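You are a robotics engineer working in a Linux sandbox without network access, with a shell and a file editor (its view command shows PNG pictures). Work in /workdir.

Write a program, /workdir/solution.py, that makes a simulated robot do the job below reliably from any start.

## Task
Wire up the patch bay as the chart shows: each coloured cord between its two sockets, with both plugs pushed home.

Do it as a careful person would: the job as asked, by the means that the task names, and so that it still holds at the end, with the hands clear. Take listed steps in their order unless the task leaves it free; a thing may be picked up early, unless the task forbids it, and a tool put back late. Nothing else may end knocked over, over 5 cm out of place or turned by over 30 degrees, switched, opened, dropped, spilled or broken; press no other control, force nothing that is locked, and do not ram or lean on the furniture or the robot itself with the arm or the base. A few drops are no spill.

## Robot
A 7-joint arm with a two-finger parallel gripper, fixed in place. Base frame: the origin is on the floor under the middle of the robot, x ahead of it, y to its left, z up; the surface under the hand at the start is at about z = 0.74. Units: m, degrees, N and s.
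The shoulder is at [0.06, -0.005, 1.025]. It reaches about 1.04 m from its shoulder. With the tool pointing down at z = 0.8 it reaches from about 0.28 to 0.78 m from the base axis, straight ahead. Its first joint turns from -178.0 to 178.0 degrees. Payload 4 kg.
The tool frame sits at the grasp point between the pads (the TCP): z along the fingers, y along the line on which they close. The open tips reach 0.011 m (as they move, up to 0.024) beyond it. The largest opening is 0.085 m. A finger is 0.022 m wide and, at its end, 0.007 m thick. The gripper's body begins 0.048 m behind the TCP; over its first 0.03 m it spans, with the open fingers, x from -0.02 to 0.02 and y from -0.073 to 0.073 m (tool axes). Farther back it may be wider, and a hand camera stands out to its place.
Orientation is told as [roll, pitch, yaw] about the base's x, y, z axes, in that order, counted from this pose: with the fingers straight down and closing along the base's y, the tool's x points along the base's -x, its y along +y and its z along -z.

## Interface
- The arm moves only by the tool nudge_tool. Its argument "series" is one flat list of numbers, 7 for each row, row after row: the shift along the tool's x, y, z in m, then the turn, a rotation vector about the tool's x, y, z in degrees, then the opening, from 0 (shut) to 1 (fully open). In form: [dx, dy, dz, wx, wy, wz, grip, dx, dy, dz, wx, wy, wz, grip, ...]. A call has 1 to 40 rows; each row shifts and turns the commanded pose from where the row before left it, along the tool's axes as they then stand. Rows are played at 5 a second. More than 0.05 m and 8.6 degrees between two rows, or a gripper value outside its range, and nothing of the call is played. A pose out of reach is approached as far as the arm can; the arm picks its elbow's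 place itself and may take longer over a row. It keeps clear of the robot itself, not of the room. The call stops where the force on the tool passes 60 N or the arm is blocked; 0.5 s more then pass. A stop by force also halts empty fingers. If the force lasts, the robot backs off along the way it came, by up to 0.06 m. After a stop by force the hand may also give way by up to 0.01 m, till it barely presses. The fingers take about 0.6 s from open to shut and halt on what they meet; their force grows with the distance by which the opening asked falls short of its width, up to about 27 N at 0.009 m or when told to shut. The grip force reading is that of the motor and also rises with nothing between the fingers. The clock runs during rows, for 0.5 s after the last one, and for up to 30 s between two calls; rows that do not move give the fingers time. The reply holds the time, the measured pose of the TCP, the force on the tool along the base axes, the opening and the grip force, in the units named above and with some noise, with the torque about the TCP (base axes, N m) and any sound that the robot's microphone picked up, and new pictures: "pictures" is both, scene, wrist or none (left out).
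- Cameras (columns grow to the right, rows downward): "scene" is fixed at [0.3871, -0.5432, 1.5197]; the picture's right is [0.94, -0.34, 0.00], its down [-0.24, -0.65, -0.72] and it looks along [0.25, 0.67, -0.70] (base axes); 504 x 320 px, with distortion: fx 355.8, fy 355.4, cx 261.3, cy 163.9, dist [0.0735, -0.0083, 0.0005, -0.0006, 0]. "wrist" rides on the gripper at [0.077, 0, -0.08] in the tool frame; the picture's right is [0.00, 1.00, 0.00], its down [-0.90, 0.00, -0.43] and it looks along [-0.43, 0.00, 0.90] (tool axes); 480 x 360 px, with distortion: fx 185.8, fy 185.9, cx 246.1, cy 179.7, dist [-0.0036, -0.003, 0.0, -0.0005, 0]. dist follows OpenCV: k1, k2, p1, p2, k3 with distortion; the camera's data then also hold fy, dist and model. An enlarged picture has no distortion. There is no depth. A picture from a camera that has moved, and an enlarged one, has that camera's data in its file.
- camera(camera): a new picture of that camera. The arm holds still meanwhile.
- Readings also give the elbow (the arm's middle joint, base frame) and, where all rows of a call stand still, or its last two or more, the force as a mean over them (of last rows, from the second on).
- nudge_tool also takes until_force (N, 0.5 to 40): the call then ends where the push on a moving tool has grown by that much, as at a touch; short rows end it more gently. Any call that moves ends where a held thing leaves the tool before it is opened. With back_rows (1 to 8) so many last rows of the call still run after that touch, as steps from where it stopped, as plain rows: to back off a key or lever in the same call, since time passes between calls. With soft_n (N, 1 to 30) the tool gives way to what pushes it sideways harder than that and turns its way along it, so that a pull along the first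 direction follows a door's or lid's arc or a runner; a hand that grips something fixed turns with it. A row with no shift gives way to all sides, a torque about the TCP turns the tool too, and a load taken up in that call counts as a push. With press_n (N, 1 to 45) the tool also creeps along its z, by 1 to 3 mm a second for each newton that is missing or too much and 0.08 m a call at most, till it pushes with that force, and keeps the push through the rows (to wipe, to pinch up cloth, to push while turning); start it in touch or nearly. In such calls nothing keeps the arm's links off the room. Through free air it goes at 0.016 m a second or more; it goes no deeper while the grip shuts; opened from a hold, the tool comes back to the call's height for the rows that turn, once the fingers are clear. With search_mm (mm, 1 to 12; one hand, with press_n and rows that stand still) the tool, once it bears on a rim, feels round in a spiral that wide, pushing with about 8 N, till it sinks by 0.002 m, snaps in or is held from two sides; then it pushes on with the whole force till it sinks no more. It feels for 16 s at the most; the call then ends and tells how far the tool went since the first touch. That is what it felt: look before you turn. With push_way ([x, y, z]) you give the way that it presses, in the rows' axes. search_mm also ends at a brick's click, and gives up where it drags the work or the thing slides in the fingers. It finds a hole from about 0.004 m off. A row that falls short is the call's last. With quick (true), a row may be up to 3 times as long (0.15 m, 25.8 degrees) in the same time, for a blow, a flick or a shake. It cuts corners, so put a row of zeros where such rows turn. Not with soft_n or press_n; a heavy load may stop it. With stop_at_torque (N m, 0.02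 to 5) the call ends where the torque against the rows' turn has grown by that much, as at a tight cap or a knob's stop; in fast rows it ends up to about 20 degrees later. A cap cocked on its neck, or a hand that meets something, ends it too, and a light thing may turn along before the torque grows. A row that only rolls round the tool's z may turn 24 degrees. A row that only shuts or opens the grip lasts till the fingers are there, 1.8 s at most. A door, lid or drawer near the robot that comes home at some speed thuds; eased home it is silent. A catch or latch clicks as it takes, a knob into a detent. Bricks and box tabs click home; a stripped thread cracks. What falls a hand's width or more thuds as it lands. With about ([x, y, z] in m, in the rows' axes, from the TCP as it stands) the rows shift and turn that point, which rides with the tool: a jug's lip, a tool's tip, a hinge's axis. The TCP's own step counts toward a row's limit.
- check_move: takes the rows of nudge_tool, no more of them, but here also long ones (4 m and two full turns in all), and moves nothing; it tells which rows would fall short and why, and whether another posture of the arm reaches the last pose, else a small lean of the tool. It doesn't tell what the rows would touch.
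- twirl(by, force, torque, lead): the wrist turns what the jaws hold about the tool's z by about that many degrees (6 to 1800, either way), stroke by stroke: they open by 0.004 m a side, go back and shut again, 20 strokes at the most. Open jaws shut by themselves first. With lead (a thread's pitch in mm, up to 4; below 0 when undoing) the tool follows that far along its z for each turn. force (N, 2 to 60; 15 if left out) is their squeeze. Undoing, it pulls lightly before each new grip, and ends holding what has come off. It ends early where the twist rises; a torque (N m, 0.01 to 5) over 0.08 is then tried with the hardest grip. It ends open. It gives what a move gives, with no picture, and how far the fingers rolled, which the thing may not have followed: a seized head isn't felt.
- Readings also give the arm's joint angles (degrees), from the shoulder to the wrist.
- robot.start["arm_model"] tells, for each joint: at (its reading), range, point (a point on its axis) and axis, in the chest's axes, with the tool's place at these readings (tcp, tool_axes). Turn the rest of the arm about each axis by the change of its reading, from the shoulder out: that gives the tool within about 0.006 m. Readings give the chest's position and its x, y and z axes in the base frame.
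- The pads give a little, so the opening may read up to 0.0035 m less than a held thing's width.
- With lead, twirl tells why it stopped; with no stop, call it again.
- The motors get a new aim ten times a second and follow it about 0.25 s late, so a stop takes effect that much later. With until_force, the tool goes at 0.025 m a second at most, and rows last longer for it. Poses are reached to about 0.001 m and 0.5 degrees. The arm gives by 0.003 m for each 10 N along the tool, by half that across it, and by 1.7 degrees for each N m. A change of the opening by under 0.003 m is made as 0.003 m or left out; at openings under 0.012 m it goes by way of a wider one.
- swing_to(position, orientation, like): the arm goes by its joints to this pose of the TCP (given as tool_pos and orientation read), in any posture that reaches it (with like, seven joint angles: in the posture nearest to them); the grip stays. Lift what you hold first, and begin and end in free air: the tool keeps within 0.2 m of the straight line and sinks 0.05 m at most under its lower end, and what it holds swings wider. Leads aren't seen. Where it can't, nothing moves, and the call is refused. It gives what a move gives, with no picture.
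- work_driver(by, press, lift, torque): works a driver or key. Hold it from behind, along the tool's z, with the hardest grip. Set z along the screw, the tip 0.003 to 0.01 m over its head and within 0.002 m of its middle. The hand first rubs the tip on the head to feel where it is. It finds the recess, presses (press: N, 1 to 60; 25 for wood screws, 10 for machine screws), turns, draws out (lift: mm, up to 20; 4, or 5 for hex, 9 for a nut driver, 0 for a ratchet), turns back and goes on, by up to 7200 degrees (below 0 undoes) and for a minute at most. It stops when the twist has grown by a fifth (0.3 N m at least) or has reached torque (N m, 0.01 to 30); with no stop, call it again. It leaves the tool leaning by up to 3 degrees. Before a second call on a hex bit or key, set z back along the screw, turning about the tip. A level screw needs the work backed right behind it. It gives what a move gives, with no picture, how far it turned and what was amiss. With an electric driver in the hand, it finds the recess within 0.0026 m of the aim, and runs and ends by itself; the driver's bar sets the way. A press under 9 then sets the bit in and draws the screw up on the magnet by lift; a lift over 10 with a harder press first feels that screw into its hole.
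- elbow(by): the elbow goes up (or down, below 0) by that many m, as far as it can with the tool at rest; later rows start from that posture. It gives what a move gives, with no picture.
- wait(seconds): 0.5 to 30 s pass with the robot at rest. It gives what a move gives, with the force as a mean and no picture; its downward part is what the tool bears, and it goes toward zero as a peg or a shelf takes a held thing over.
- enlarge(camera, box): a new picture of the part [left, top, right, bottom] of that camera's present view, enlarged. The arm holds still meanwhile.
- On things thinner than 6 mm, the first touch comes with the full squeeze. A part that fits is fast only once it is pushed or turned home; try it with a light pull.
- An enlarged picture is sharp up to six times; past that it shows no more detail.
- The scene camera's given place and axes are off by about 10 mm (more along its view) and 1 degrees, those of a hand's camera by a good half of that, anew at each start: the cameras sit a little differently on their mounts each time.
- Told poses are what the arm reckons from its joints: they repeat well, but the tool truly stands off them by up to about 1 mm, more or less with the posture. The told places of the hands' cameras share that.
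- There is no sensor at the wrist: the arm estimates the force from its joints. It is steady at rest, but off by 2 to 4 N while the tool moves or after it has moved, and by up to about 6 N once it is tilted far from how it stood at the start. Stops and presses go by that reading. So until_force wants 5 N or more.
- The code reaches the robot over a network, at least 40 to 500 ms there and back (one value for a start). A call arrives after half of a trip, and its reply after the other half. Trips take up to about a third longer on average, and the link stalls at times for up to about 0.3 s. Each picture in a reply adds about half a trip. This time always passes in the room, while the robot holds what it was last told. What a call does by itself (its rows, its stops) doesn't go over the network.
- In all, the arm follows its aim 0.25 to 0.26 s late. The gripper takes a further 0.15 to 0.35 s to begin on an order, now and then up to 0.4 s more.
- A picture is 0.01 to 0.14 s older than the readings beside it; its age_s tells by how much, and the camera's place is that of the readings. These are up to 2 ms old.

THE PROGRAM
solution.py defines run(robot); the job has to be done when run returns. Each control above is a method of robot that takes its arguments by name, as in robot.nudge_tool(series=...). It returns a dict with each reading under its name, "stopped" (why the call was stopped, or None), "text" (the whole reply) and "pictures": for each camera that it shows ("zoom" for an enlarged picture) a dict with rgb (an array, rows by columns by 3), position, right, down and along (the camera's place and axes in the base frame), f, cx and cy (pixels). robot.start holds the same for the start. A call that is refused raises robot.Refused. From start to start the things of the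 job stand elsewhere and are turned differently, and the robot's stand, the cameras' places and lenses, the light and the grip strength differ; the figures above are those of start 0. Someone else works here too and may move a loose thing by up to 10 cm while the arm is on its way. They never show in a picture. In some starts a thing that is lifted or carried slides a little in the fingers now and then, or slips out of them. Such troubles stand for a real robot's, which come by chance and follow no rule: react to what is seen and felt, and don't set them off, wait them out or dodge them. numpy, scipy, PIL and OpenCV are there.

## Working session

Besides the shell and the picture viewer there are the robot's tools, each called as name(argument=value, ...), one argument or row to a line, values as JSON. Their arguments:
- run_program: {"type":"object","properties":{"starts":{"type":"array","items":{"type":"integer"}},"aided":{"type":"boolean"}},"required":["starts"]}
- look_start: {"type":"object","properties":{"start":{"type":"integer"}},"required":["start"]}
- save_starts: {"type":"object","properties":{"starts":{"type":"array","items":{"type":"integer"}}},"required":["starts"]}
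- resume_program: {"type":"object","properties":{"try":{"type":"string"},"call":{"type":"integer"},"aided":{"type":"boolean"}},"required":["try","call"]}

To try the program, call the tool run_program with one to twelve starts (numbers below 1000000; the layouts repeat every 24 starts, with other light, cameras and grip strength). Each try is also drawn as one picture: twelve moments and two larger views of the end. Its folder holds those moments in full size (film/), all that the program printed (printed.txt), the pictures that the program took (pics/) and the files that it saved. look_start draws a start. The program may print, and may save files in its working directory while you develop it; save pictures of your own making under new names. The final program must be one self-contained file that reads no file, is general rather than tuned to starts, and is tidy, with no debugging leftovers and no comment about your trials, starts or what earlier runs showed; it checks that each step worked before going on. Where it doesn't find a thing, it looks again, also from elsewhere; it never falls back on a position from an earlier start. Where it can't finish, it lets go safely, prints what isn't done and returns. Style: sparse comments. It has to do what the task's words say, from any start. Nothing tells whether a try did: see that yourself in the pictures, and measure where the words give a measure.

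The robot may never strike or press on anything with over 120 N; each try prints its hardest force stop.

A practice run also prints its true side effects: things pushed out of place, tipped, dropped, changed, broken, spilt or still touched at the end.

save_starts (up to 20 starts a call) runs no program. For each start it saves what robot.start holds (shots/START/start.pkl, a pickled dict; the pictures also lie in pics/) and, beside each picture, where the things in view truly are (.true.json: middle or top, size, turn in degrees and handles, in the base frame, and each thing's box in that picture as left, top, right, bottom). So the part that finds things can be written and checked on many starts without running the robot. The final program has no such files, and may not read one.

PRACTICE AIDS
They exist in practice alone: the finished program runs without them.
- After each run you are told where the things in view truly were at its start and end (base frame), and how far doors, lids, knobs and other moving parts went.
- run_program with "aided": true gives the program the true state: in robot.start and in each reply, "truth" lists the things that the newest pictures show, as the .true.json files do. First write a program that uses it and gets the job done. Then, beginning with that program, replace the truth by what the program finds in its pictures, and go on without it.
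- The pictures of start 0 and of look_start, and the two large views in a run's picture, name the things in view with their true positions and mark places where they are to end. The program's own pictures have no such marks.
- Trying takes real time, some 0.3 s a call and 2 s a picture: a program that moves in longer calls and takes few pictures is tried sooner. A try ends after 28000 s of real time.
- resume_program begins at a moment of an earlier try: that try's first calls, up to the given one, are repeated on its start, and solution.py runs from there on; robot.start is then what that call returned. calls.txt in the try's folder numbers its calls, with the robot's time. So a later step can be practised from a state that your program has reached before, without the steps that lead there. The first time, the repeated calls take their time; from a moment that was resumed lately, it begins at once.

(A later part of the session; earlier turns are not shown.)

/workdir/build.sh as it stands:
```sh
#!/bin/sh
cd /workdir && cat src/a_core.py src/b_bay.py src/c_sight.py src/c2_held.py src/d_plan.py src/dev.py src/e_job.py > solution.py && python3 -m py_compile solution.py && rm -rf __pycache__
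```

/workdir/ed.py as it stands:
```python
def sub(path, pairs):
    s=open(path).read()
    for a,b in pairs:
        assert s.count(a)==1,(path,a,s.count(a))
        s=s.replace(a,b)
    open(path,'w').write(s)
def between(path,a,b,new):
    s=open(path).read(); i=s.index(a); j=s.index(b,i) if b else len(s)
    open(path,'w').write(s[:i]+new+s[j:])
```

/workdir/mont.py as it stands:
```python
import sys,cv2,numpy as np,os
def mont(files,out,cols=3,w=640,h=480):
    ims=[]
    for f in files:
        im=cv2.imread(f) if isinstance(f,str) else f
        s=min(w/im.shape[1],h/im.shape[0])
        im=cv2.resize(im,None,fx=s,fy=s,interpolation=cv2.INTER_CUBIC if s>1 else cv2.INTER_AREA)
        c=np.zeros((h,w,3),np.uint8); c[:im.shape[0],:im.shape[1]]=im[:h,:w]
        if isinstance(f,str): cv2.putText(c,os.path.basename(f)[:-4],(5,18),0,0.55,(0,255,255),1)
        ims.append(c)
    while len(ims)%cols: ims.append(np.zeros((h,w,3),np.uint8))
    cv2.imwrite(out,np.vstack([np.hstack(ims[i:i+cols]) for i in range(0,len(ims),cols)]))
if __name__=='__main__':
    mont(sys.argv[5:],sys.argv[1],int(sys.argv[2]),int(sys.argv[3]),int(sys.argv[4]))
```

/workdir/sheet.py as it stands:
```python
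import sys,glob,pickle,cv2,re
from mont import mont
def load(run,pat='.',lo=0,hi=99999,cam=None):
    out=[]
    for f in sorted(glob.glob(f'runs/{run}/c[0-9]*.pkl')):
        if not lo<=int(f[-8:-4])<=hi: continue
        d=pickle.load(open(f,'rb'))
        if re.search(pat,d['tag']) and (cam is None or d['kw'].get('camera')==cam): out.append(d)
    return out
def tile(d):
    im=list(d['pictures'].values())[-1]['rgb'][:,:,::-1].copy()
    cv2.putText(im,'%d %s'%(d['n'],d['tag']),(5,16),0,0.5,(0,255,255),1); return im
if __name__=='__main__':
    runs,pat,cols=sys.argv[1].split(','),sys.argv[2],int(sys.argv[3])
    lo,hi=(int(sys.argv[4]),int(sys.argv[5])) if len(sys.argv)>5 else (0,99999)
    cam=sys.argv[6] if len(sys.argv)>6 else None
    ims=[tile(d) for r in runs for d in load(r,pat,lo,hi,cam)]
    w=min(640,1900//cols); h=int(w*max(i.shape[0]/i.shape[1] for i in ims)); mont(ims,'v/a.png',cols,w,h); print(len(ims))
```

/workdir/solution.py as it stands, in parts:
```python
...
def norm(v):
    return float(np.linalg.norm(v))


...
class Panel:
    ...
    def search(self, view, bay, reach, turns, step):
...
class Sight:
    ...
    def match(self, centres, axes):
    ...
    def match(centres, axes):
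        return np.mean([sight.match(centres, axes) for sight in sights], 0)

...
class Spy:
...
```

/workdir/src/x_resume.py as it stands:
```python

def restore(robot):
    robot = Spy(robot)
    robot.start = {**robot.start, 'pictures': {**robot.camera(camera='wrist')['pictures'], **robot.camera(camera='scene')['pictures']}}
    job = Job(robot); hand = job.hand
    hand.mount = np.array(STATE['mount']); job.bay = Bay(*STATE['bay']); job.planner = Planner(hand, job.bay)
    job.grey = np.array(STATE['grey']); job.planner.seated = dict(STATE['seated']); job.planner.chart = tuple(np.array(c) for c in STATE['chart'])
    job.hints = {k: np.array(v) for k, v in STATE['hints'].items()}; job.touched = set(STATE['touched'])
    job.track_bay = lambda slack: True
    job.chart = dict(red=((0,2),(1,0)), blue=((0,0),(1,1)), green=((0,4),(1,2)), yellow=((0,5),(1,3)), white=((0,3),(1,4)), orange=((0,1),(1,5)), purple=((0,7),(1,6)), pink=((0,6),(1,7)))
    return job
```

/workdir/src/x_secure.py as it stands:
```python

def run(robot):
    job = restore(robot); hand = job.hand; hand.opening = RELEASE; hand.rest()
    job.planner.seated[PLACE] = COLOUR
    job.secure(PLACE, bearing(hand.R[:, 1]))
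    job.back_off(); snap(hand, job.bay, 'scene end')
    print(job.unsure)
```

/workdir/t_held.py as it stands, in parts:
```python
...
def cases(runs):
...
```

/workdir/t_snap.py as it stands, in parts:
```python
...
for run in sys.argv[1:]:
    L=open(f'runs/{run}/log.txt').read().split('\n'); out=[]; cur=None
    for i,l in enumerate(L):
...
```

resume_program(
  try="014_start25",
  call=157,
  aided=true,
)

```text
start 25: the program ran to its end; ended at 361 s after 41 calls; force stops 0; side effects: none; picture: runs/020_start25/film.png
truly, at the start (base frame, m): orange patch cord middle [0.539, -0.129, 0.752]; orange jack plug middle [0.522, -0.011, 0.756], turned -179.0 degrees; orange jack plug middle [0.556, -0.011, 0.756], turned -180.0 degrees; green patch cord middle [0.539, 0.589, 0.752]; green jack plug middle [0.522, 0.471, 0.756], turned 0.0 degrees; green jack plug middle [0.556, 0.471, 0.756], turned -1.0 degrees; red patch cord middle [0.613, 0.589, 0.752]; red jack plug middle [0.596, 0.471, 0.756], turned -1.0 degrees; red jack plug middle [0.63, 0.471, 0.756], turned -180.0 degrees; white patch cord middle [0.687, 0.589, 0.752]; white jack plug middle [0.67, 0.471, 0.756], turned 0.0 degrees; white jack plug middle [0.704, 0.471, 0.756], turned -1.0 degrees; purple patch cord middle [0.761, 0.589, 0.752]; purple jack plug middle [0.744, 0.471, 0.756], turned -1.0 degrees; purple jack plug middle [0.778, 0.471, 0.756], turned -180.0 degrees; blue patch cord middle [0.613, -0.129, 0.752]
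truly, at the end (base frame, m): orange patch cord middle [0.538, -0.129, 0.752]; orange jack plug middle [0.522, -0.011, 0.756], turned 178.0 degrees; orange jack plug middle [0.556, -0.011, 0.756], turned 180.0 degrees; green patch cord middle [0.539, 0.589, 0.752]; green jack plug middle [0.522, 0.471, 0.756], turned 1.0 degrees; green jack plug middle [0.556, 0.471, 0.756], turned -179.0 degrees; red patch cord middle [0.538, 0.339, 0.818]; red jack plug middle [0.545, 0.279, 0.792], turned -69.0 degrees; red jack plug middle [0.596, 0.355, 0.792], turned -173.0 degrees; white patch cord middle [0.687, 0.589, 0.752]; white jack plug middle [0.67, 0.471, 0.756], turned 0.0 degrees; white jack plug middle [0.704, 0.471, 0.756], turned -1.0 degrees; purple patch cord middle [0.761, 0.589, 0.752]; purple jack plug middle [0.744, 0.471, 0.756], turned -1.0 degrees; purple jack plug middle [0.778, 0.471, 0.756], turned -180.0 degrees; blue patch cord middle [0.481, 0.297, 0.779]
set()
```

```bash
cd /workdir; sed -E 's/ q=\[[^]]*\]//' runs/020_start25/log.txt | cut -c1-170; python3 sheet.py 020_start25 "comb|shoulder|end" 3
```

```text
  #1 camera picture 
  #2 camera picture 
  #3 nu t=302 p=[544, 353, 846] o=[0, 0, -74] F=[-2, 0, 1] w=0.0203 real 4/6 
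  #4 nu t=304 p=[545, 352, 860] o=[0, 0, -74] F=[-1, 0, 0] w=0.0207 real 5/11 
  #5 nu t=305 p=[544, 353, 860] o=[0, 0, -74] F=[-2, -1, 1] w=0.0097 real 5/16 
  #6 nu t=306 p=[545, 353, 846] o=[0, 0, -74] F=[-2, -1, 3] w=0.0097 real 9/25 stopped in row 6: TOUCH
SHOULDER touch [ 0.9 -0.5  2.9] 0.0097 True
  #7 nu t=309 p=[544, 353, 845] o=[1, 0, -74] F=[-3, -3, 27] w=0.0090 real 11/37 
  #8 nu t=311 p=[544, 353, 845] o=[1, 0, -74] F=[-3, -3, 26] w=0.0090 real 8/44 
  #9 nu t=314 p=[544, 353, 845] o=[1, 1, -74] F=[-4, -4, 37] w=0.0090 real 9/53 
  #10 nu t=316 p=[544, 352, 845] o=[1, 1, -74] F=[-6, -5, 48] w=0.0090 real 8/62 
  #11 nu t=318 p=[545, 353, 847] o=[0, 0, -74] F=[-2, -2, 7] w=0.0090 real 7/69 
SHOULDER pushed [ 0.6 -0.4  3.1] 0.009 
  #12 enlarge picture shoulder
  #13 nu t=320 p=[545, 353, 847] o=[0, 0, -74] F=[-1, -2, 2] w=0.0207 real 6/77 
  #14 nu t=321 p=[545, 353, 830] o=[0, 0, -74] F=[-1, -1, 2] w=0.0207 real 4/81 
  #15 nu t=322 p=[545, 353, 830] o=[0, 0, -74] F=[-1, -1, 2] w=0.0137 real 4/85 
  #16 nu t=323 p=[544, 353, 830] o=[0, 0, -74] F=[0, 0, -2] w=0.0137 real 3/88 
  #17 nu t=324 p=[544, 353, 831] o=[0, 0, -74] F=[0, 0, -6] w=0.0137 real 3/90 
  #18 nu t=324 p=[544, 353, 831] o=[0, 0, -74] F=[0, 0, -9] w=0.0137 real 3/93 
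  #19 nu t=325 p=[544, 353, 832] o=[0, 0, -74] F=[0, 0, -11] w=0.0137 real 3/97 
COMB eased 2.2 0.0137
  #20 nu t=328 p=[544, 353, 832] o=[0, 0, -74] F=[-1, -1, 2] w=0.0211 real 9/106 
  #21 nu t=329 p=[544, 353, 832] o=[0, 0, -74] F=[-1, -1, 2] w=0.0211 real 3/109 
  #22 nu t=332 p=[551, 334, 815] o=[0, 0, -74] F=[-2, 3, 4] w=0.0211 real 11/120 
COMB down [  6.9 -19.6 -28.7]
  #23 nu t=332 p=[550, 334, 816] o=[0, 0, -74] F=[-2, 2, 3] w=0.0211 real 4/124 
  #24 nu t=335 p=[538, 373, 815] o=[0, 0, -74] F=[-1, -2, 1] w=0.0211 real 9/133 
COMB along [ -6.6  19.1 -28.4]
  #25 enlarge picture comb
  #26 nu t=336 p=[538, 373, 812] o=[0, 0, -74] F=[-2, -1, 2] w=0.0211 real 6/140 stopped in row 3: TOUCH
  #27 nu t=338 p=[538, 373, 812] o=[0, 0, -74] F=[-1, -1, 2] w=0.0211 real 4/144 stopped in row 1: TOUCH
COMB down [ -6.1  19.6 -31.3]
  #28 nu t=338 p=[538, 373, 813] o=[0, 0, -74] F=[-1, 0, 2] w=0.0211 real 3/147 
  #29 nu t=341 p=[549, 333, 814] o=[0, 0, -74] F=[-2, 1, 2] w=0.0211 real 12/159 
COMB along [  5.2 -20.6 -29.9]
  #30 enlarge picture comb
  #31 nu t=344 p=[544, 354, 864] o=[0, 0, -74] F=[-2, -2, 0] w=0.0211 real 15/175 
  #32 enlarge picture combed
  #33 nu t=346 p=[544, 354, 863] o=[0, 0, -74] F=[-2, -1, 1] w=0.0086 real 3/179 
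  #34 nu t=348 p=[544, 354, 850] o=[0, 0, -74] F=[0, 0, 2] w=0.0090 real 7/186 stopped in row 6: TOUCH
SHOULDER touch [0.3 0.9 6. ] 0.009 True
  #35 nu t=350 p=[544, 354, 843] o=[1, 0, -74] F=[0, 0, 26] w=0.0090 real 11/197 heard: snap
  #36 nu t=352 p=[544, 354, 843] o=[0, 0, -74] F=[1, 3, 4] w=0.0090 real 8/206 
SHOULDER pushed [-0.4  0.9 -0.6] 0.009 snap
  #37 enlarge picture shoulder
  #38 nu t=354 p=[544, 354, 843] o=[0, 0, -74] F=[0, 1, 1] w=0.0207 real 6/213 
  #39 nu t=356 p=[543, 353, 888] o=[0, 0, -74] F=[-1, -2, 2] w=0.0207 real 6/219 
  #40 nu t=360 p=[543, 353, 980] o=[0, 0, -74] F=[-3, -2, 1] w=0.0207 real 3/222 
  #41 enlarge picture scene end
6
```

View /workdir/v/a.png

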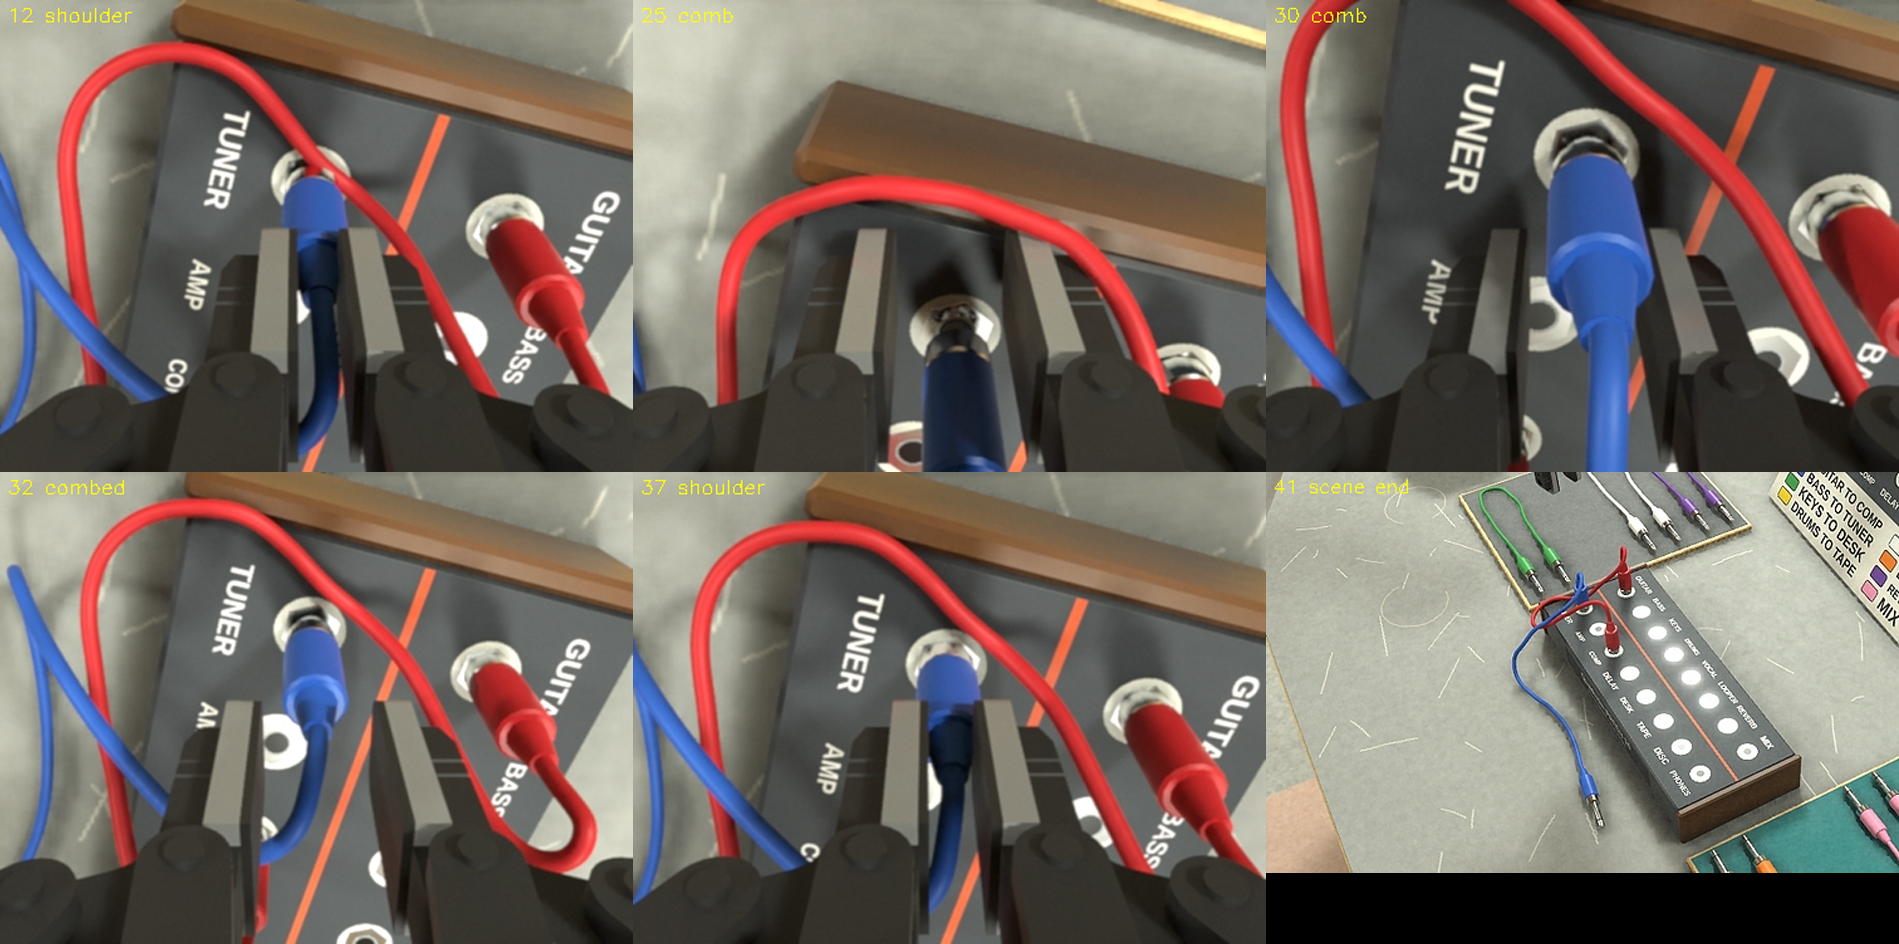

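```bash
cd /workdir; cat > mkres.py <<'EOF'
import sys,re,subprocess
# mkres.py BODYFILE RUN:CALL ... : builds solution.py that restores the job state in force at CALL
body=sys.argv[1]; cases=[]
for a in sys.argv[2:]:
    run,call=a.split(':'); call=int(call)
    L=open(f'runs/{run}/log.txt').read().split('\n'); st=head=None
    for i,l in enumerate(L):
        if l.startswith('STATE') and int(l.split()[1])<=call: st=l.split(' ',2)[2]; head=L[i-1]
        m=re.match(r'  #(\d+) \w\w t=(\d+) p=(\[.*?\])',l)
        if m and int(m.group(1))<=call: key=(int(m.group(2)),eval(m.group(3))); line=l
    cases.append('(%r,%s,%r,%s)'%(key,st,head.split()[1],re.search(r'\(\d, \d\)',head).group(0))); print(head,line[:110])
subprocess.run(['./build.sh'])
s=open('solution.py').read(); s=s[:s.index('def run(robot)')]
s+='\nCASES=[%s]\n'%',\n'.join(cases)+open('src/x_resume.py').read()+open(body).read()
open('solution.py','w').write(s)
EOF
python3 - <<'EOF'
from ed import *
sub('src/x_resume.py',[('''    robot = Spy(robot)
''','''    global STATE, COLOUR, PLACE
    _, STATE, COLOUR, PLACE = min(CASES, key=lambda c: abs(c[0][0] - robot.start['clock']) + norm(np.array(c[0][1]) - 1000 * np.array(robot.start['tool_pos'])))
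    robot = Spy(robot)
''')])
EOF
python3 mkres.py src/x_secure.py 014_start25:378 014_start31:376 014_start29:433 014_start36:427 014_start39:440 014_start37:148
```

```text
== white (0, 3) twin None laid True   #378 nu t=780 p=[546, 238, 846] o=[0, 0, -89] F=[-2, 0, 2] w=0.0207 q=[36, 43, 17, 83, -14, 56, 76] real 6/1
== white (0, 3) twin None laid True   #376 nu t=863 p=[557, 140, 845] o=[0, 0, -88] F=[-2, 0, 1] w=0.0209 q=[8, 40, -12, 88, 9, 53, 69] real 8/165
== orange (0, 1) twin None laid True   #433 nu t=919 p=[563, 176, 847] o=[0, 0, -94] F=[-2, 0, 1] w=0.0203 q=[2, 45, -30, 84, 25, 57, 48] real 7/18
== orange (0, 1) twin None laid True   #427 nu t=905 p=[547, 224, 847] o=[0, 0, -87] F=[-1, -1, 0] w=0.0211 q=[8, 46, -30, 83, 25, 58, 50] real 4/1
== orange (0, 1) twin None laid True   #440 nu t=966 p=[528, 318, 849] o=[-1, 0, -88] F=[0, 1, -1] w=0.0208 q=[16, 50, -34, 75, 28, 64, 38] real 4/
== blue (0, 0) twin None laid True   #148 nu t=290 p=[618, 210, 846] o=[0, 0, -93] F=[-1, 2, 0] w=0.0207 q=[5, 54, -35, 68, 30, 67, 47] real 6/49
```

resume_program(
  try="014_start25",
  call=378,
  aided=true,
)

```text
start 25: the program ran to its end; ended at 791 s after 13 calls; force stops 0; side effects: none; picture: runs/021_start25/film.png
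truly, at the start (base frame, m): orange patch cord middle [0.539, -0.129, 0.752]; orange jack plug middle [0.522, -0.011, 0.756], turned -179.0 degrees; orange jack plug middle [0.556, -0.011, 0.756], turned -180.0 degrees; green patch cord middle [0.539, 0.589, 0.752]; green jack plug middle [0.522, 0.471, 0.756], turned 0.0 degrees; green jack plug middle [0.556, 0.471, 0.756], turned -1.0 degrees; red patch cord middle [0.613, 0.589, 0.752]; red jack plug middle [0.596, 0.471, 0.756], turned -1.0 degrees; red jack plug middle [0.63, 0.471, 0.756], turned -180.0 degrees; white patch cord middle [0.687, 0.589, 0.752]; white jack plug middle [0.67, 0.471, 0.756], turned 0.0 degrees; white jack plug middle [0.704, 0.471, 0.756], turned -1.0 degrees; purple patch cord middle [0.761, 0.589, 0.752]; purple jack plug middle [0.744, 0.471, 0.756], turned -1.0 degrees; purple jack plug middle [0.778, 0.471, 0.756], turned -180.0 degrees; blue patch cord middle [0.613, -0.129, 0.752]
truly, at the end (base frame, m): orange patch cord middle [0.537, -0.129, 0.752]; orange jack plug middle [0.522, -0.011, 0.756], turned -2.0 degrees; orange jack plug middle [0.556, -0.011, 0.756], turned 179.0 degrees; green patch cord middle [0.563, 0.266, 0.823]; green jack plug middle [0.546, 0.203, 0.792], turned -67.0 degrees; green jack plug middle [0.597, 0.279, 0.792], turned -113.0 degrees; red patch cord middle [0.54, 0.335, 0.811]; red jack plug middle [0.545, 0.279, 0.792], turned -70.0 degrees; red jack plug middle [0.596, 0.355, 0.792], turned -175.0 degrees; white patch cord middle [0.487, 0.212, 0.782]; white jack plug middle [0.398, 0.087, 0.748], turned 155.0 degrees; white jack plug middle [0.545, 0.241, 0.792], turned 113.0 degrees; purple patch cord middle [0.762, 0.589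, 0.752]; purple jack plug middle [0.746, 0.471, 0.756], turned -1.0 degrees; purple jack plug middle [0.78, 0.471, 0.756], turned -180.0 degrees; blue patch cord middle [0.544, 0.303, 0.823]
set()
```

resume_program(
  try="014_start39",
  call=440,
  aided=true,
)

```text
start 39: the program ran to its end; ended at 1038 s after 47 calls; force stops 1, the hardest at 60 N; side effects: none; picture: runs/022_start39/film.png
truly, at the start (base frame, m): orange patch cord middle [0.539, -0.129, 0.752]; orange jack plug middle [0.522, -0.011, 0.756], turned -179.0 degrees; orange jack plug middle [0.556, -0.011, 0.756], turned -180.0 degrees; green patch cord middle [0.539, 0.589, 0.752]; green jack plug middle [0.522, 0.471, 0.756], turned 0.0 degrees; green jack plug middle [0.556, 0.471, 0.756], turned -1.0 degrees; red patch cord middle [0.613, 0.589, 0.752]; red jack plug middle [0.596, 0.471, 0.756], turned 0.0 degrees; red jack plug middle [0.63, 0.471, 0.756], turned -180.0 degrees; white patch cord middle [0.687, 0.589, 0.752]; white jack plug middle [0.67, 0.471, 0.756], turned 0.0 degrees; white jack plug middle [0.704, 0.471, 0.756], turned -1.0 degrees; purple patch cord middle [0.761, 0.589, 0.752]; purple jack plug middle [0.744, 0.471, 0.756], turned -1.0 degrees; purple jack plug middle [0.778, 0.471, 0.756], turned -180.0 degrees; blue patch cord middle [0.613, -0.129, 0.752]
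truly, at the end (base frame, m): orange patch cord middle [0.48, 0.249, 0.811]; orange jack plug middle [0.527, 0.316, 0.792], turned 113.0 degrees; orange jack plug middle [0.334, 0.201, 0.747], turned 103.0 degrees; green patch cord middle [0.548, 0.266, 0.821]; green jack plug middle [0.531, 0.202, 0.792], turned -82.0 degrees; green jack plug middle [0.58, 0.28, 0.792], turned -110.0 degrees; red patch cord middle [0.53, 0.329, 0.81]; red jack plug middle [0.529, 0.278, 0.792], turned -67.0 degrees; red jack plug middle [0.577, 0.356, 0.792], turned -176.0 degrees; white patch cord middle [0.532, 0.187, 0.829]; white jack plug middle [0.583, 0.204, 0.792], turned -153.0 degrees; white jack plug middle [0.53, 0.24, 0.793], turned 113.0 degrees; purple patch cord middle [0.761, 0.589, 0.752]; purple jack plug middle [0.744, 0.471, 0.756], turned -1.0 degrees; purple jack plug middle [0.778, 0.471, 0.756], turned -180.0 degrees; blue patch cord middle [0.539, 0.301, 0.809]
set()
```

```bash
cd /workdir; ls runs | tail -3; for r in $(ls runs | tail -2); do echo $r; grep -v "^  #" runs/$r/log.txt; done
```

```text
020_start25
021_start25
022_start39
021_start25
SHOULDER touch [ 0.1 -0.4 -0.4] 0.0086 True
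SHOULDER pushed [ 0.1 -0.4 -0.7] 0.009 
022_start39
SHOULDER touch [ 1.  -1.7 15.1] 0.01 True
SHOULDER pushed [-1.2 -1.9  6. ] 0.0088 
COMB eased 2.2 0.0132
COMB down [  1.3 -22.4 -19.7]
COMB along [ -1.5  21.6 -18.3]
COMB down [ -1.1  21.5 -32.6]
COMB along [ -0.3  -8.8 -27.5]
SHOULDER touch [ 0.6 -1.1 17.4] 0.0064 True
SHOULDER pushed [-1.7 -2.  -0.2] 0.0088 snap
```

```bash
cd /workdir; sed -E 's/ q=\[[^]]*\]//' runs/022_start39/log.txt | cut -c1-230; python3 sheet.py 022_start39 "comb|shoulder|end" 3
```

```text
  #1 camera picture 
  #2 camera picture 
  #3 nu t=967 p=[527, 318, 849] o=[-1, 0, -88] F=[0, 1, -1] w=0.0208 real 1/2 
  #4 nu t=968 p=[529, 315, 859] o=[0, 0, -88] F=[0, 0, -1] w=0.0208 real 4/6 
  #5 nu t=970 p=[529, 315, 859] o=[0, 0, -88] F=[0, 0, -1] w=0.0100 real 4/10 
  #6 nu t=971 p=[529, 315, 858] o=[0, 0, -88] F=[0, 0, 0] w=0.0100 real 6/16 stopped in row 3: TOUCH
SHOULDER touch [ 1.  -1.7 15.1] 0.01 True
  #7 nu t=974 p=[526, 315, 847] o=[1, 1, -88] F=[-3, -2, 27] w=0.0088 real 11/27 
  #8 nu t=976 p=[526, 315, 847] o=[1, 1, -88] F=[-3, -2, 27] w=0.0088 real 7/34 
  #9 nu t=978 p=[526, 315, 847] o=[1, 1, -88] F=[-4, -3, 36] w=0.0088 real 7/40 
  #10 nu t=981 p=[526, 315, 847] o=[2, 1, -88] F=[-5, -4, 48] w=0.0088 real 7/47 
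  #11 nu t=983 p=[527, 315, 849] o=[0, 0, -88] F=[-3, -1, 6] w=0.0088 real 8/55 
SHOULDER pushed [-1.2 -1.9  6. ] 0.0088 
  #12 enlarge picture shoulder
  #13 nu t=985 p=[526, 315, 849] o=[0, 0, -88] F=[-2, 0, -2] w=0.0208 real 6/63 
  #14 nu t=986 p=[528, 316, 827] o=[0, 0, -89] F=[0, -2, 0] w=0.0208 real 6/69 
  #15 nu t=988 p=[526, 316, 826] o=[0, 0, -88] F=[-3, -4, 0] w=0.0132 real 7/76 
  #16 nu t=989 p=[526, 316, 826] o=[0, 0, -88] F=[-3, -4, -3] w=0.0132 real 3/79 
  #17 nu t=990 p=[527, 316, 827] o=[0, 0, -88] F=[-3, -4, -8] w=0.0132 real 4/83 
  #18 nu t=990 p=[527, 315, 827] o=[0, 0, -88] F=[-3, -3, -11] w=0.0132 real 5/88 
  #19 nu t=991 p=[527, 316, 828] o=[0, 0, -88] F=[-3, -2, -12] w=0.0132 real 6/93 
COMB eased 2.2 0.0132
  #20 nu t=994 p=[527, 316, 829] o=[0, 0, -89] F=[-1, -1, -1] w=0.0212 real 13/106 
  #21 nu t=995 p=[527, 316, 829] o=[0, 0, -89] F=[-1, -1, -1] w=0.0212 real 5/111 
  #22 nu t=997 p=[530, 297, 827] o=[0, 0, -88] F=[-1, 2, -1] w=0.0212 real 19/130 stopped in row 9: TOUCH
  #23 nu t=999 p=[529, 295, 823] o=[0, 0, -88] F=[-2, 1, 1] w=0.0212 real 11/141 stopped in row 4: TOUCH
COMB down [  1.3 -22.4 -19.7]
  #24 nu t=1000 p=[529, 295, 824] o=[0, 0, -88] F=[-2, 1, -1] w=0.0212 real 7/148 
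  #25 nu t=1002 p=[526, 339, 825] o=[0, 0, -88] F=[-2, 0, -1] w=0.0212 real 18/165 
COMB along [ -1.5  21.6 -18.3]
  #26 enlarge picture comb
  #27 nu t=1004 p=[526, 338, 810] o=[0, 0, -88] F=[-2, -2, 2] w=0.0212 real 14/181 stopped in row 5: TOUCH
  #28 nu t=1006 p=[527, 339, 810] o=[0, 0, -88] F=[-1, -1, 1] w=0.0212 real 9/190 stopped in row 1: TOUCH
COMB down [ -1.1  21.5 -32.6]
  #29 nu t=1006 p=[526, 338, 812] o=[0, 0, -88] F=[0, -2, 0] w=0.0208 real 6/197 
  #30 nu t=1008 p=[527, 322, 813] o=[1, 0, -88] F=[-2, 2, 0] w=0.0212 real 17/213 stopped in row 6: TOUCH
  #31 nu t=1010 p=[527, 312, 815] o=[0, 1, -88] F=[-1, 2, 1] w=0.0212 real 23/236 stopped in row 6: TOUCH
  #32 nu t=1012 p=[528, 308, 815] o=[0, 1, -88] F=[-1, 3, 0] w=0.0208 real 14/249 stopped in row 4: TOUCH
COMB along [ -0.3  -8.8 -27.5]
  #33 enlarge picture comb
  #34 nu t=1015 p=[528, 315, 863] o=[0, 0, -88] F=[0, 0, -1] w=0.0212 real 15/266 
  #35 enlarge picture combed
  #36 nu t=1016 p=[528, 315, 862] o=[0, 0, -88] F=[0, 0, -1] w=0.0064 real 9/275 
  #37 nu t=1018 p=[528, 316, 860] o=[0, 0, -88] F=[-2, -1, 0] w=0.0064 real 8/284 stopped in row 3: TOUCH
SHOULDER touch [ 0.6 -1.1 17.4] 0.0064 True
  #38 nu t=1020 p=[526, 315, 845] o=[1, 0, -88] F=[-3, 0, 16] w=0.0088 real 20/304 
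  #39 nu t=1023 p=[526, 315, 844] o=[1, 1, -88] F=[-3, 0, 27] w=0.0088 real 12/316 
  #40 nu t=1025 p=[526, 315, 844] o=[1, 1, -88] F=[-3, -1, 37] w=0.0088 real 13/329 
  #41 nu t=1027 p=[526, 315, 843] o=[1, 1, -88] F=[-2, -2, 2] w=0.0088 real 9/337 heard: snap | stops so far: 1, the hardest at 60 N | stopped in row 4: the force on the tool passed its limit at 60 N (the readings are from after t
  #42 nu t=1028 p=[526, 315, 843] o=[2, 1, -88] F=[-2, -2, 6] w=0.0088 real 10/348 stops so far: 1, the hardest at 60 N
SHOULDER pushed [-1.7 -2.  -0.2] 0.0088 snap
  #43 enlarge picture shoulder
  #44 nu t=1030 p=[526, 315, 843] o=[1, 1, -88] F=[1, 0, -2] w=0.0212 real 8/357 stops so far: 1, the hardest at 60 N
  #45 nu t=1033 p=[525, 314, 886] o=[1, 1, -88] F=[0, 0, -1] w=0.0212 real 7/364 stops so far: 1, the hardest at 60 N
  #46 nu t=1037 p=[525, 314, 979] o=[1, 1, -88] F=[-1, 0, -2] w=0.0212 real 3/367 stops so far: 1, the hardest at 60 N
  #47 enlarge picture scene end
6
```

View /workdir/v/a.png

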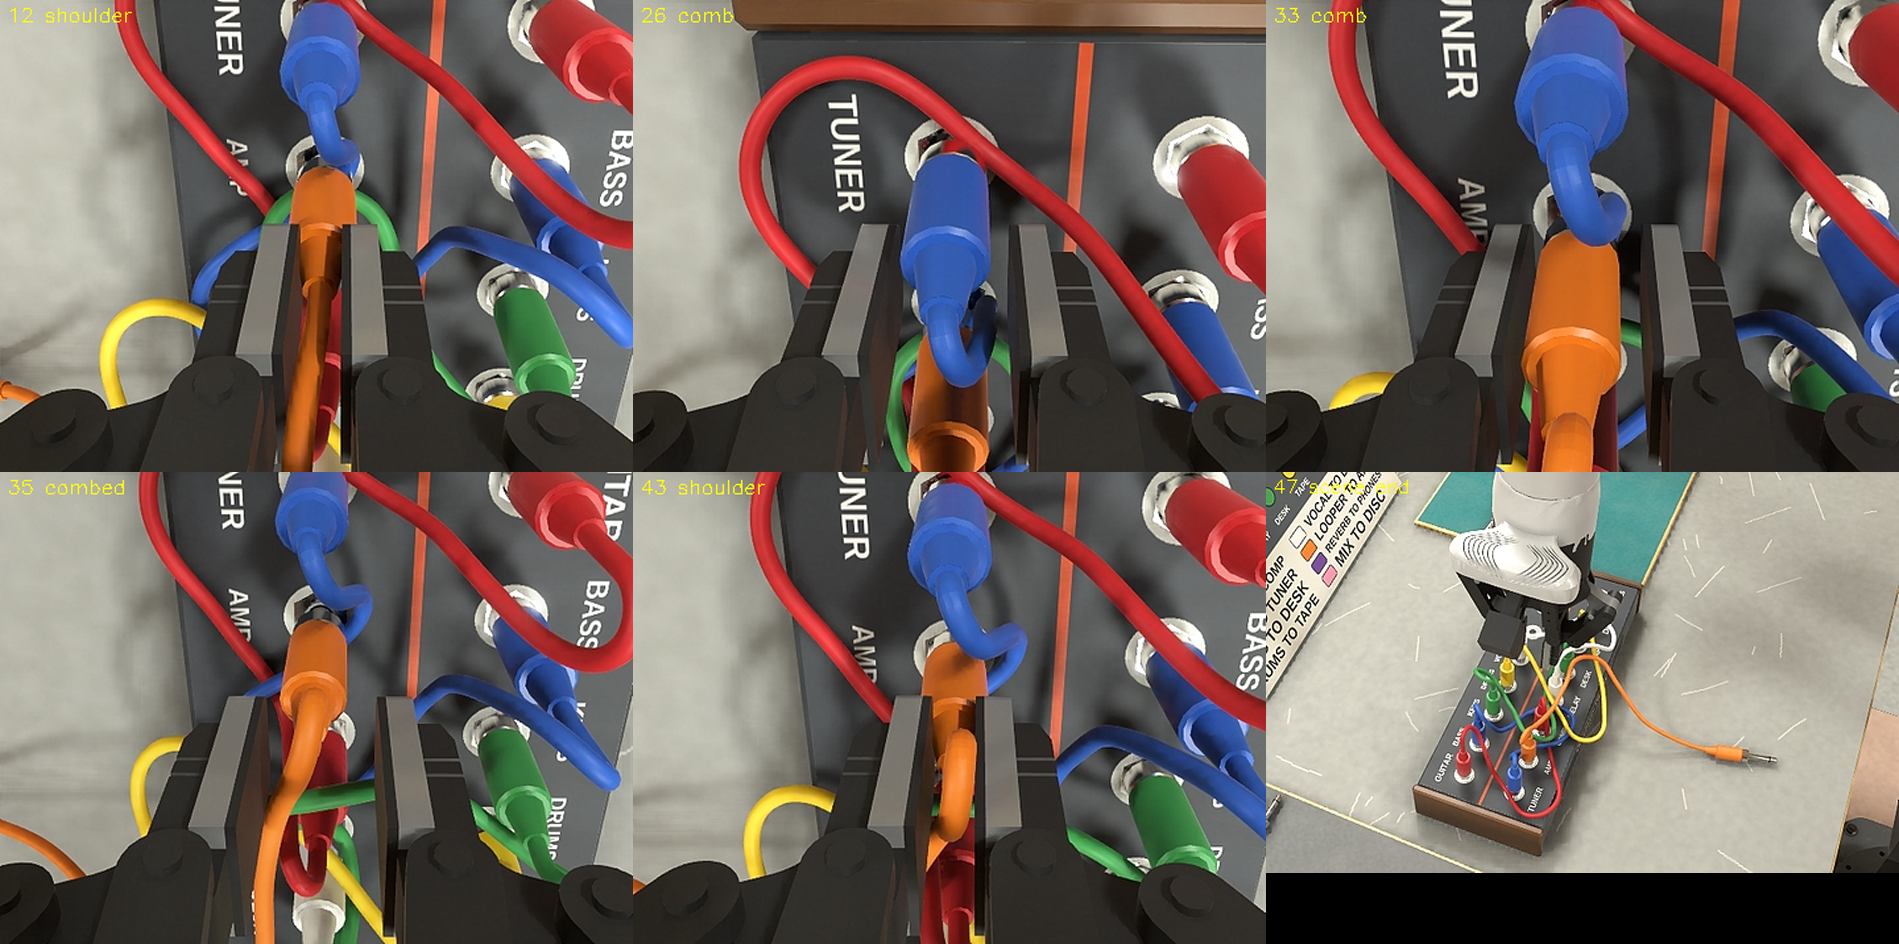

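```bash
cd /workdir; grep -vE "^  #|^STATE|^bay|^measured|in hand" runs/014_start34/log.txt | cut -c1-150 | sed -n 1,140p
```

```text
CAL [ 0.0047  0.0015  0.0009  0.004  -0.0037 -0.0043] [0.6074 0.2343 0.7857] -2.52 10 0.06
chart ['blue', 'orange', 'red', 'white', 'green', 'yellow', 'pink', 'purple', 'red', 'blue', 'green', 'yellow', 'white', 'orange', 'purple', 'pink']
chart ['blue', 'orange', 'red', 'white', 'green', 'yellow', 'pink', 'purple', 'red', 'blue', 'green', 'yellow', 'white', 'orange', 'purple', 'pink']
chart at [0.305 0.044 0.117] [[-0.03, 0.5, -0.86], [-1.0, -0.01, 0.02], [0.0, 0.86, 0.5]]
hints {'orange': ([-0.054, -0.262, -0.033], 1.81), 'yellow': ([0.174, -0.251, -0.038], 1.78), 'blue': ([0.02, -0.257, -0.029], 1.83), 'pink': ([0.096,
== red (0, 2) twin None laid False
pair 0.92[12, 251, 16]-90/0 0.90[-22, 249, 16]-92/0  err [0.1, 0.1, 1.0] 0 (true slope 0)
plan 17 (0.42, 0.42, [0.0036, -0.0, 0.02], [0.94, -0.0, -0.34], False)
above 0.85[-21, 249, 16]-90/0 [ 0.8 -0.8  0. ]  err [0.8, -0.8, 1.0] 1 (true slope 0)
== red (0, 2) twin None laid True
pair 0.94[-165, -135, 7]-78/0  err [-1.4, 0.6, 1.2] 9 (true slope 1)
plan 35 (1.63, 0.0, [-0.0065, -0.0, 0.0185], [0.5, -0.0, 0.87], True)
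above 0.90[-165, -133, 7]-78/0 [-0.5  1.8  0. ]  err [-2.0, 2.3, 1.2] 9 (true slope 1)
lean -93 30
touch [-0.  -0.2 27.5]
searched [-0.1 -2.4  8.1] True 
pushed [-0.1 -1.4 -3.6] snap
== red (1, 0) twin (0, 2) laid False
wide 0.89[-134, 200, 10]101/-29
pair 0.93[-135, 201, 7]96/0  err [0.6, 0.1, 1.0] 0 (true slope 0)
plan 20 (1.11, 0.25, [-0.0065, 0.0, 0.0185], [0.5, 0.0, 0.87], False)
above 0.92[-135, 199, 7]96/0 [ 0.3 -1.7  0. ]  err [0.9, -1.6, 1.0] 1 (true slope 0)
TROUBLE the fingers met something beside the plug
== red (1, 0) twin (0, 2) laid False
wide 0.88[-134, 199, 10]100/-29
pair 0.94[-135, 201, 7]96/0  err [0.7, 0.1, 0.2] 0 (true slope 0)
plan 20 (2.03, 1.05, [-0.0071, -0.0, 0.0194], [0.5, -0.0, 0.87], False)
above 0.93[-135, 199, 7]96/0 [ 0.2 -1.5  0. ]  err [0.8, -1.4, 0.2] 1 (true slope 0)
TROUBLE the fingers met something beside the plug
== red (1, 0) twin (0, 2) laid False
wide 0.88[-134, 200, 10]100/-29
pair 0.93[-135, 201, 7]96/0  err [0.6, 0.5, 1.0] 0 (true slope 0)
plan 19 (1.91, 1.15, [-0.0054, -0.0, 0.0202], [0.69, -0.0, 0.72], False)
above 0.92[-134, 200, 7]96/0 [ 1.  -1.2  0. ]  err [1.6, -0.7, 1.0] 1 (true slope 0)
TROUBLE the fingers met something beside the plug
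== red (1, 0) twin (0, 2) laid False
wide 0.88[-135, 201, 7]96/0
pair 0.93[-135, 201, 7]96/0  err [0.6, 0.0, 1.0] 0 (true slope 0)
plan 20 (2.3, 1.25, [-0.0065, 0.0, 0.0185], [0.5, -0.0, 0.87], False)
above 0.92[-134, 199, 7]96/0 [ 0.7 -1.6  0. ]  err [1.2, -1.6, 1.0] 1 (true slope 0)
TROUBLE the fingers met something beside the plug
== red (1, 0) twin (0, 2) laid False
wide 0.88[-134, 200, 10]100/-29
pair 0.92[-135, 201, 7]96/0  err [0.6, 0.3, 1.0] 1 (true slope 0)
plan 20 (2.3, 1.4, [-0.0054, -0.0, 0.0202], [0.69, -0.0, 0.72], False)
above 0.93[-134, 200, 7]96/0 [ 0.6 -1.3  0. ]  err [1.2, -0.9, 1.0] 0 (true slope 0)
TROUBLE the fingers met something beside the plug
== red (1, 0) twin (0, 2) laid False
wide 0.88[-134, 199, 10]101/-29
pair 0.93[-135, 201, 7]96/0  err [0.7, 0.1, 0.2] 0 (true slope 0)
plan 19 (3.21, 2.45, [-0.0061, 0.0, 0.0208], [0.69, -0.0, 0.72], False)
above 0.92[-134, 200, 7]96/0 [ 0.7 -0.7  0. ]  err [1.3, -0.6, 0.2] 0 (true slope 0)
TROUBLE the fingers met something beside the plug
== blue (0, 0) twin None laid False
pair 0.94[3, -258, 16]89/0 0.93[37, -257, 16]90/0 
plan 61 (0.28, 0.26, [0.0017, -0.0, 0.0177], [1.0, 0.0, 0.0], False)
above 0.91[37, -256, 16]90/0 [0.3 0.6 0. ] 
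== blue (0, 0) twin None laid True
pair 0.93[-166, 325, 8]90/-5 
plan 35 (0.74, 0.0, [-0.0059, 0.0, 0.0175], [0.5, 0.0, 0.87], False)
above 0.87[-166, 324, 8]89/-5 [ 0.3 -0.6  0. ] 
lean 117 30
touch [-0.6  0.5 16.6]
pushed [-0.2 -0.6 -1.5] snap
== blue (1, 1) twin (0, 0) laid False
wide 0.87[-162, 25, 7]176/0 0.44[-70, 20, 16]169/0
pair 0.92[-162, 26, 7]176/0 
plan 0 None
plan 66 (0.86, 0.0, [-0.0017, -0.0, 0.0172], [-1.0, 0.0, 0.0], False)
above 0.84[-163, 24, 7]171/0 [-1.1 -1.5  0. ] 
== blue (1, 1) twin (0, 0) laid True
pair 0.94[-173, -11, 7]-154/0 
plan 6 None
plan 57 (0.78, 0.0, [-0.0017, 0.0, 0.0172], [-1.0, -0.0, 0.0], False)
above 0.84[-171, -11, 7]-156/0 [ 1.5 -0.3  0. ] 
== blue (1, 1) twin (0, 0) laid True
pair 0.94[-173, -13, 7]-153/0 
plan 8 None
plan 58 (0.77, 0.0, [-0.0017, -0.0, 0.0172], [-1.0, -0.0, 0.0], False)
above 0.86[-172, -13, 7]-154/0 [ 1.1 -0.1  0. ] 
== blue (1, 1) twin (0, 0) laid True
pair 0.94[-172, -14, 7]-152/0 
plan 8 None
plan 58 (0.77, 0.0, [-0.0017, 0.0, 0.0172], [-1.0, 0.0, 0.0], False)
above 0.86[-171, -14, 7]-154/0 [ 1.1 -0.   0. ] 
== blue (1, 1) twin (0, 0) laid True
pair 0.94[-172, -14, 7]-152/0 
plan 8 None
plan 58 (0.77, 0.0, [-0.0018, 0.0, 0.0172], [-1.0, 0.0, 0.0], False)
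above 0.85[-170, -14, 7]-153/0 [ 1.2 -0.1  0. ] 
== blue (1, 1) twin (0, 0) laid True
pair 0.93[-172, -14, 7]-151/0 
plan 8 None
plan 58 (0.77, 0.0, [-0.0018, -0.0, 0.0172], [-1.0, -0.0, 0.0], False)
above 0.85[-170, -14, 7]-153/0 [1.6 0.2 0. ] 
== blue (1, 1) twin (0, 0) laid True
pair 0.94[-172, -14, 7]-151/0 
plan 8 None
plan 58 (0.77, 0.0, [-0.0017, 0.0, 0.0172], [-1.0, -0.0, 0.0], False)
above 0.85[-170, -14, 7]-153/0 [ 1.6 -0.2  0. ] 
== blue (1, 1) twin (0, 0) laid True
pair 0.94[-172, -14, 7]-151/0 
plan 8 None
plan 58 (0.77, 0.0, [-0.0018, 0.0, 0.0172], [-1.0, 0.0, 0.0], False)
above 0.86[-170, -14, 7]-152/0 [1.5 0.2 0. ] 
== blue (1, 1) twin (0, 0) laid True
pair 0.94[-172, -15, 7]-150/0 
plan 8 None
plan 59 (0.77, 0.0, [-0.0018, -0.0, 0.0172], [-1.0, 0.0, 0.0], False)
above 0.87[-170, -14, 7]-152/0 [1.8 0.1 0. ] 
== blue (1, 1) twin (0, 0) laid True
pair 0.94[-171, -14, 7]-151/0 
plan 8 None
plan 58 (0.77, 0.0, [-0.0018, -0.0, 0.0172], [-1.0, 0.0, 0.0], False)
above 0.87[-169, -14, 7]-153/0 [1.4 0.  0. ] 
== blue (1, 1) twin (0, 0) laid True
pair 0.94[-171, -14, 7]-151/0 
plan 8 None
plan 58 (0.77, 0.0, [-0.0018, -0.0, 0.0172], [-1.0, -0.0, 0.0], False)
above 0.86[-170, -14, 7]-152/0 [1.6 0.3 0. ] 
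== blue (1, 1) twin (0, 0) laid True
pair 0.94[-171, -15, 7]-151/0 
plan 8 None
plan 59 (0.77, 0.0, [-0.0017, 0.0, 0.0172], [-1.0, -0.0, 0.0], False)
above 0.84[-170, -15, 7]-152/0 [ 1.5 -0.   0. ] 
== blue (1, 1) twin (0, 0) laid True
pair 0.94[-172, -16, 7]-149/0 
plan 9 None
plan 60 (0.77, 0.0, [-0.0017, -0.0, 0.0172], [-1.0, 0.0, 0.0], False)
above 0.87[-170, -16, 7]-150/0 [1.4 0.2 0. ] 
== blue (1, 1) twin (0, 0) laid True
pair 0.93[-171, -15, 7]-150/0 
plan 8 None
plan 58 (0.77, 0.0, [-0.0017, 0.0, 0.0172], [-1.0, 0.0, 0.0], False)
above 0.86[-169, -15, 7]-151/0 [1.8 0.6 0. ] 
== green (0, 4) twin None laid False
pair 0.90[-62, 249, 16]-89/0 0.89[-96, 247, 16]-90/0  err [-5.1, 1.0, 1.0] 21 (true slope 0)
plan 32 (0.42, 0.41, [0.0036, -0.0, 0.02], [0.94, -0.0, -0.34], False)
above 0.86[-95, 247, 16]-90/0 [ 0.6 -0.8  0. ]  err [0.9, -0.6, 1.0] 1 (true slope 0)
== green (0, 4) twin None laid True
```

```bash
cd /workdir; python3 sheet.py 014_start34 "above|trouble|laid" 4 60 190
```

```text
16
```

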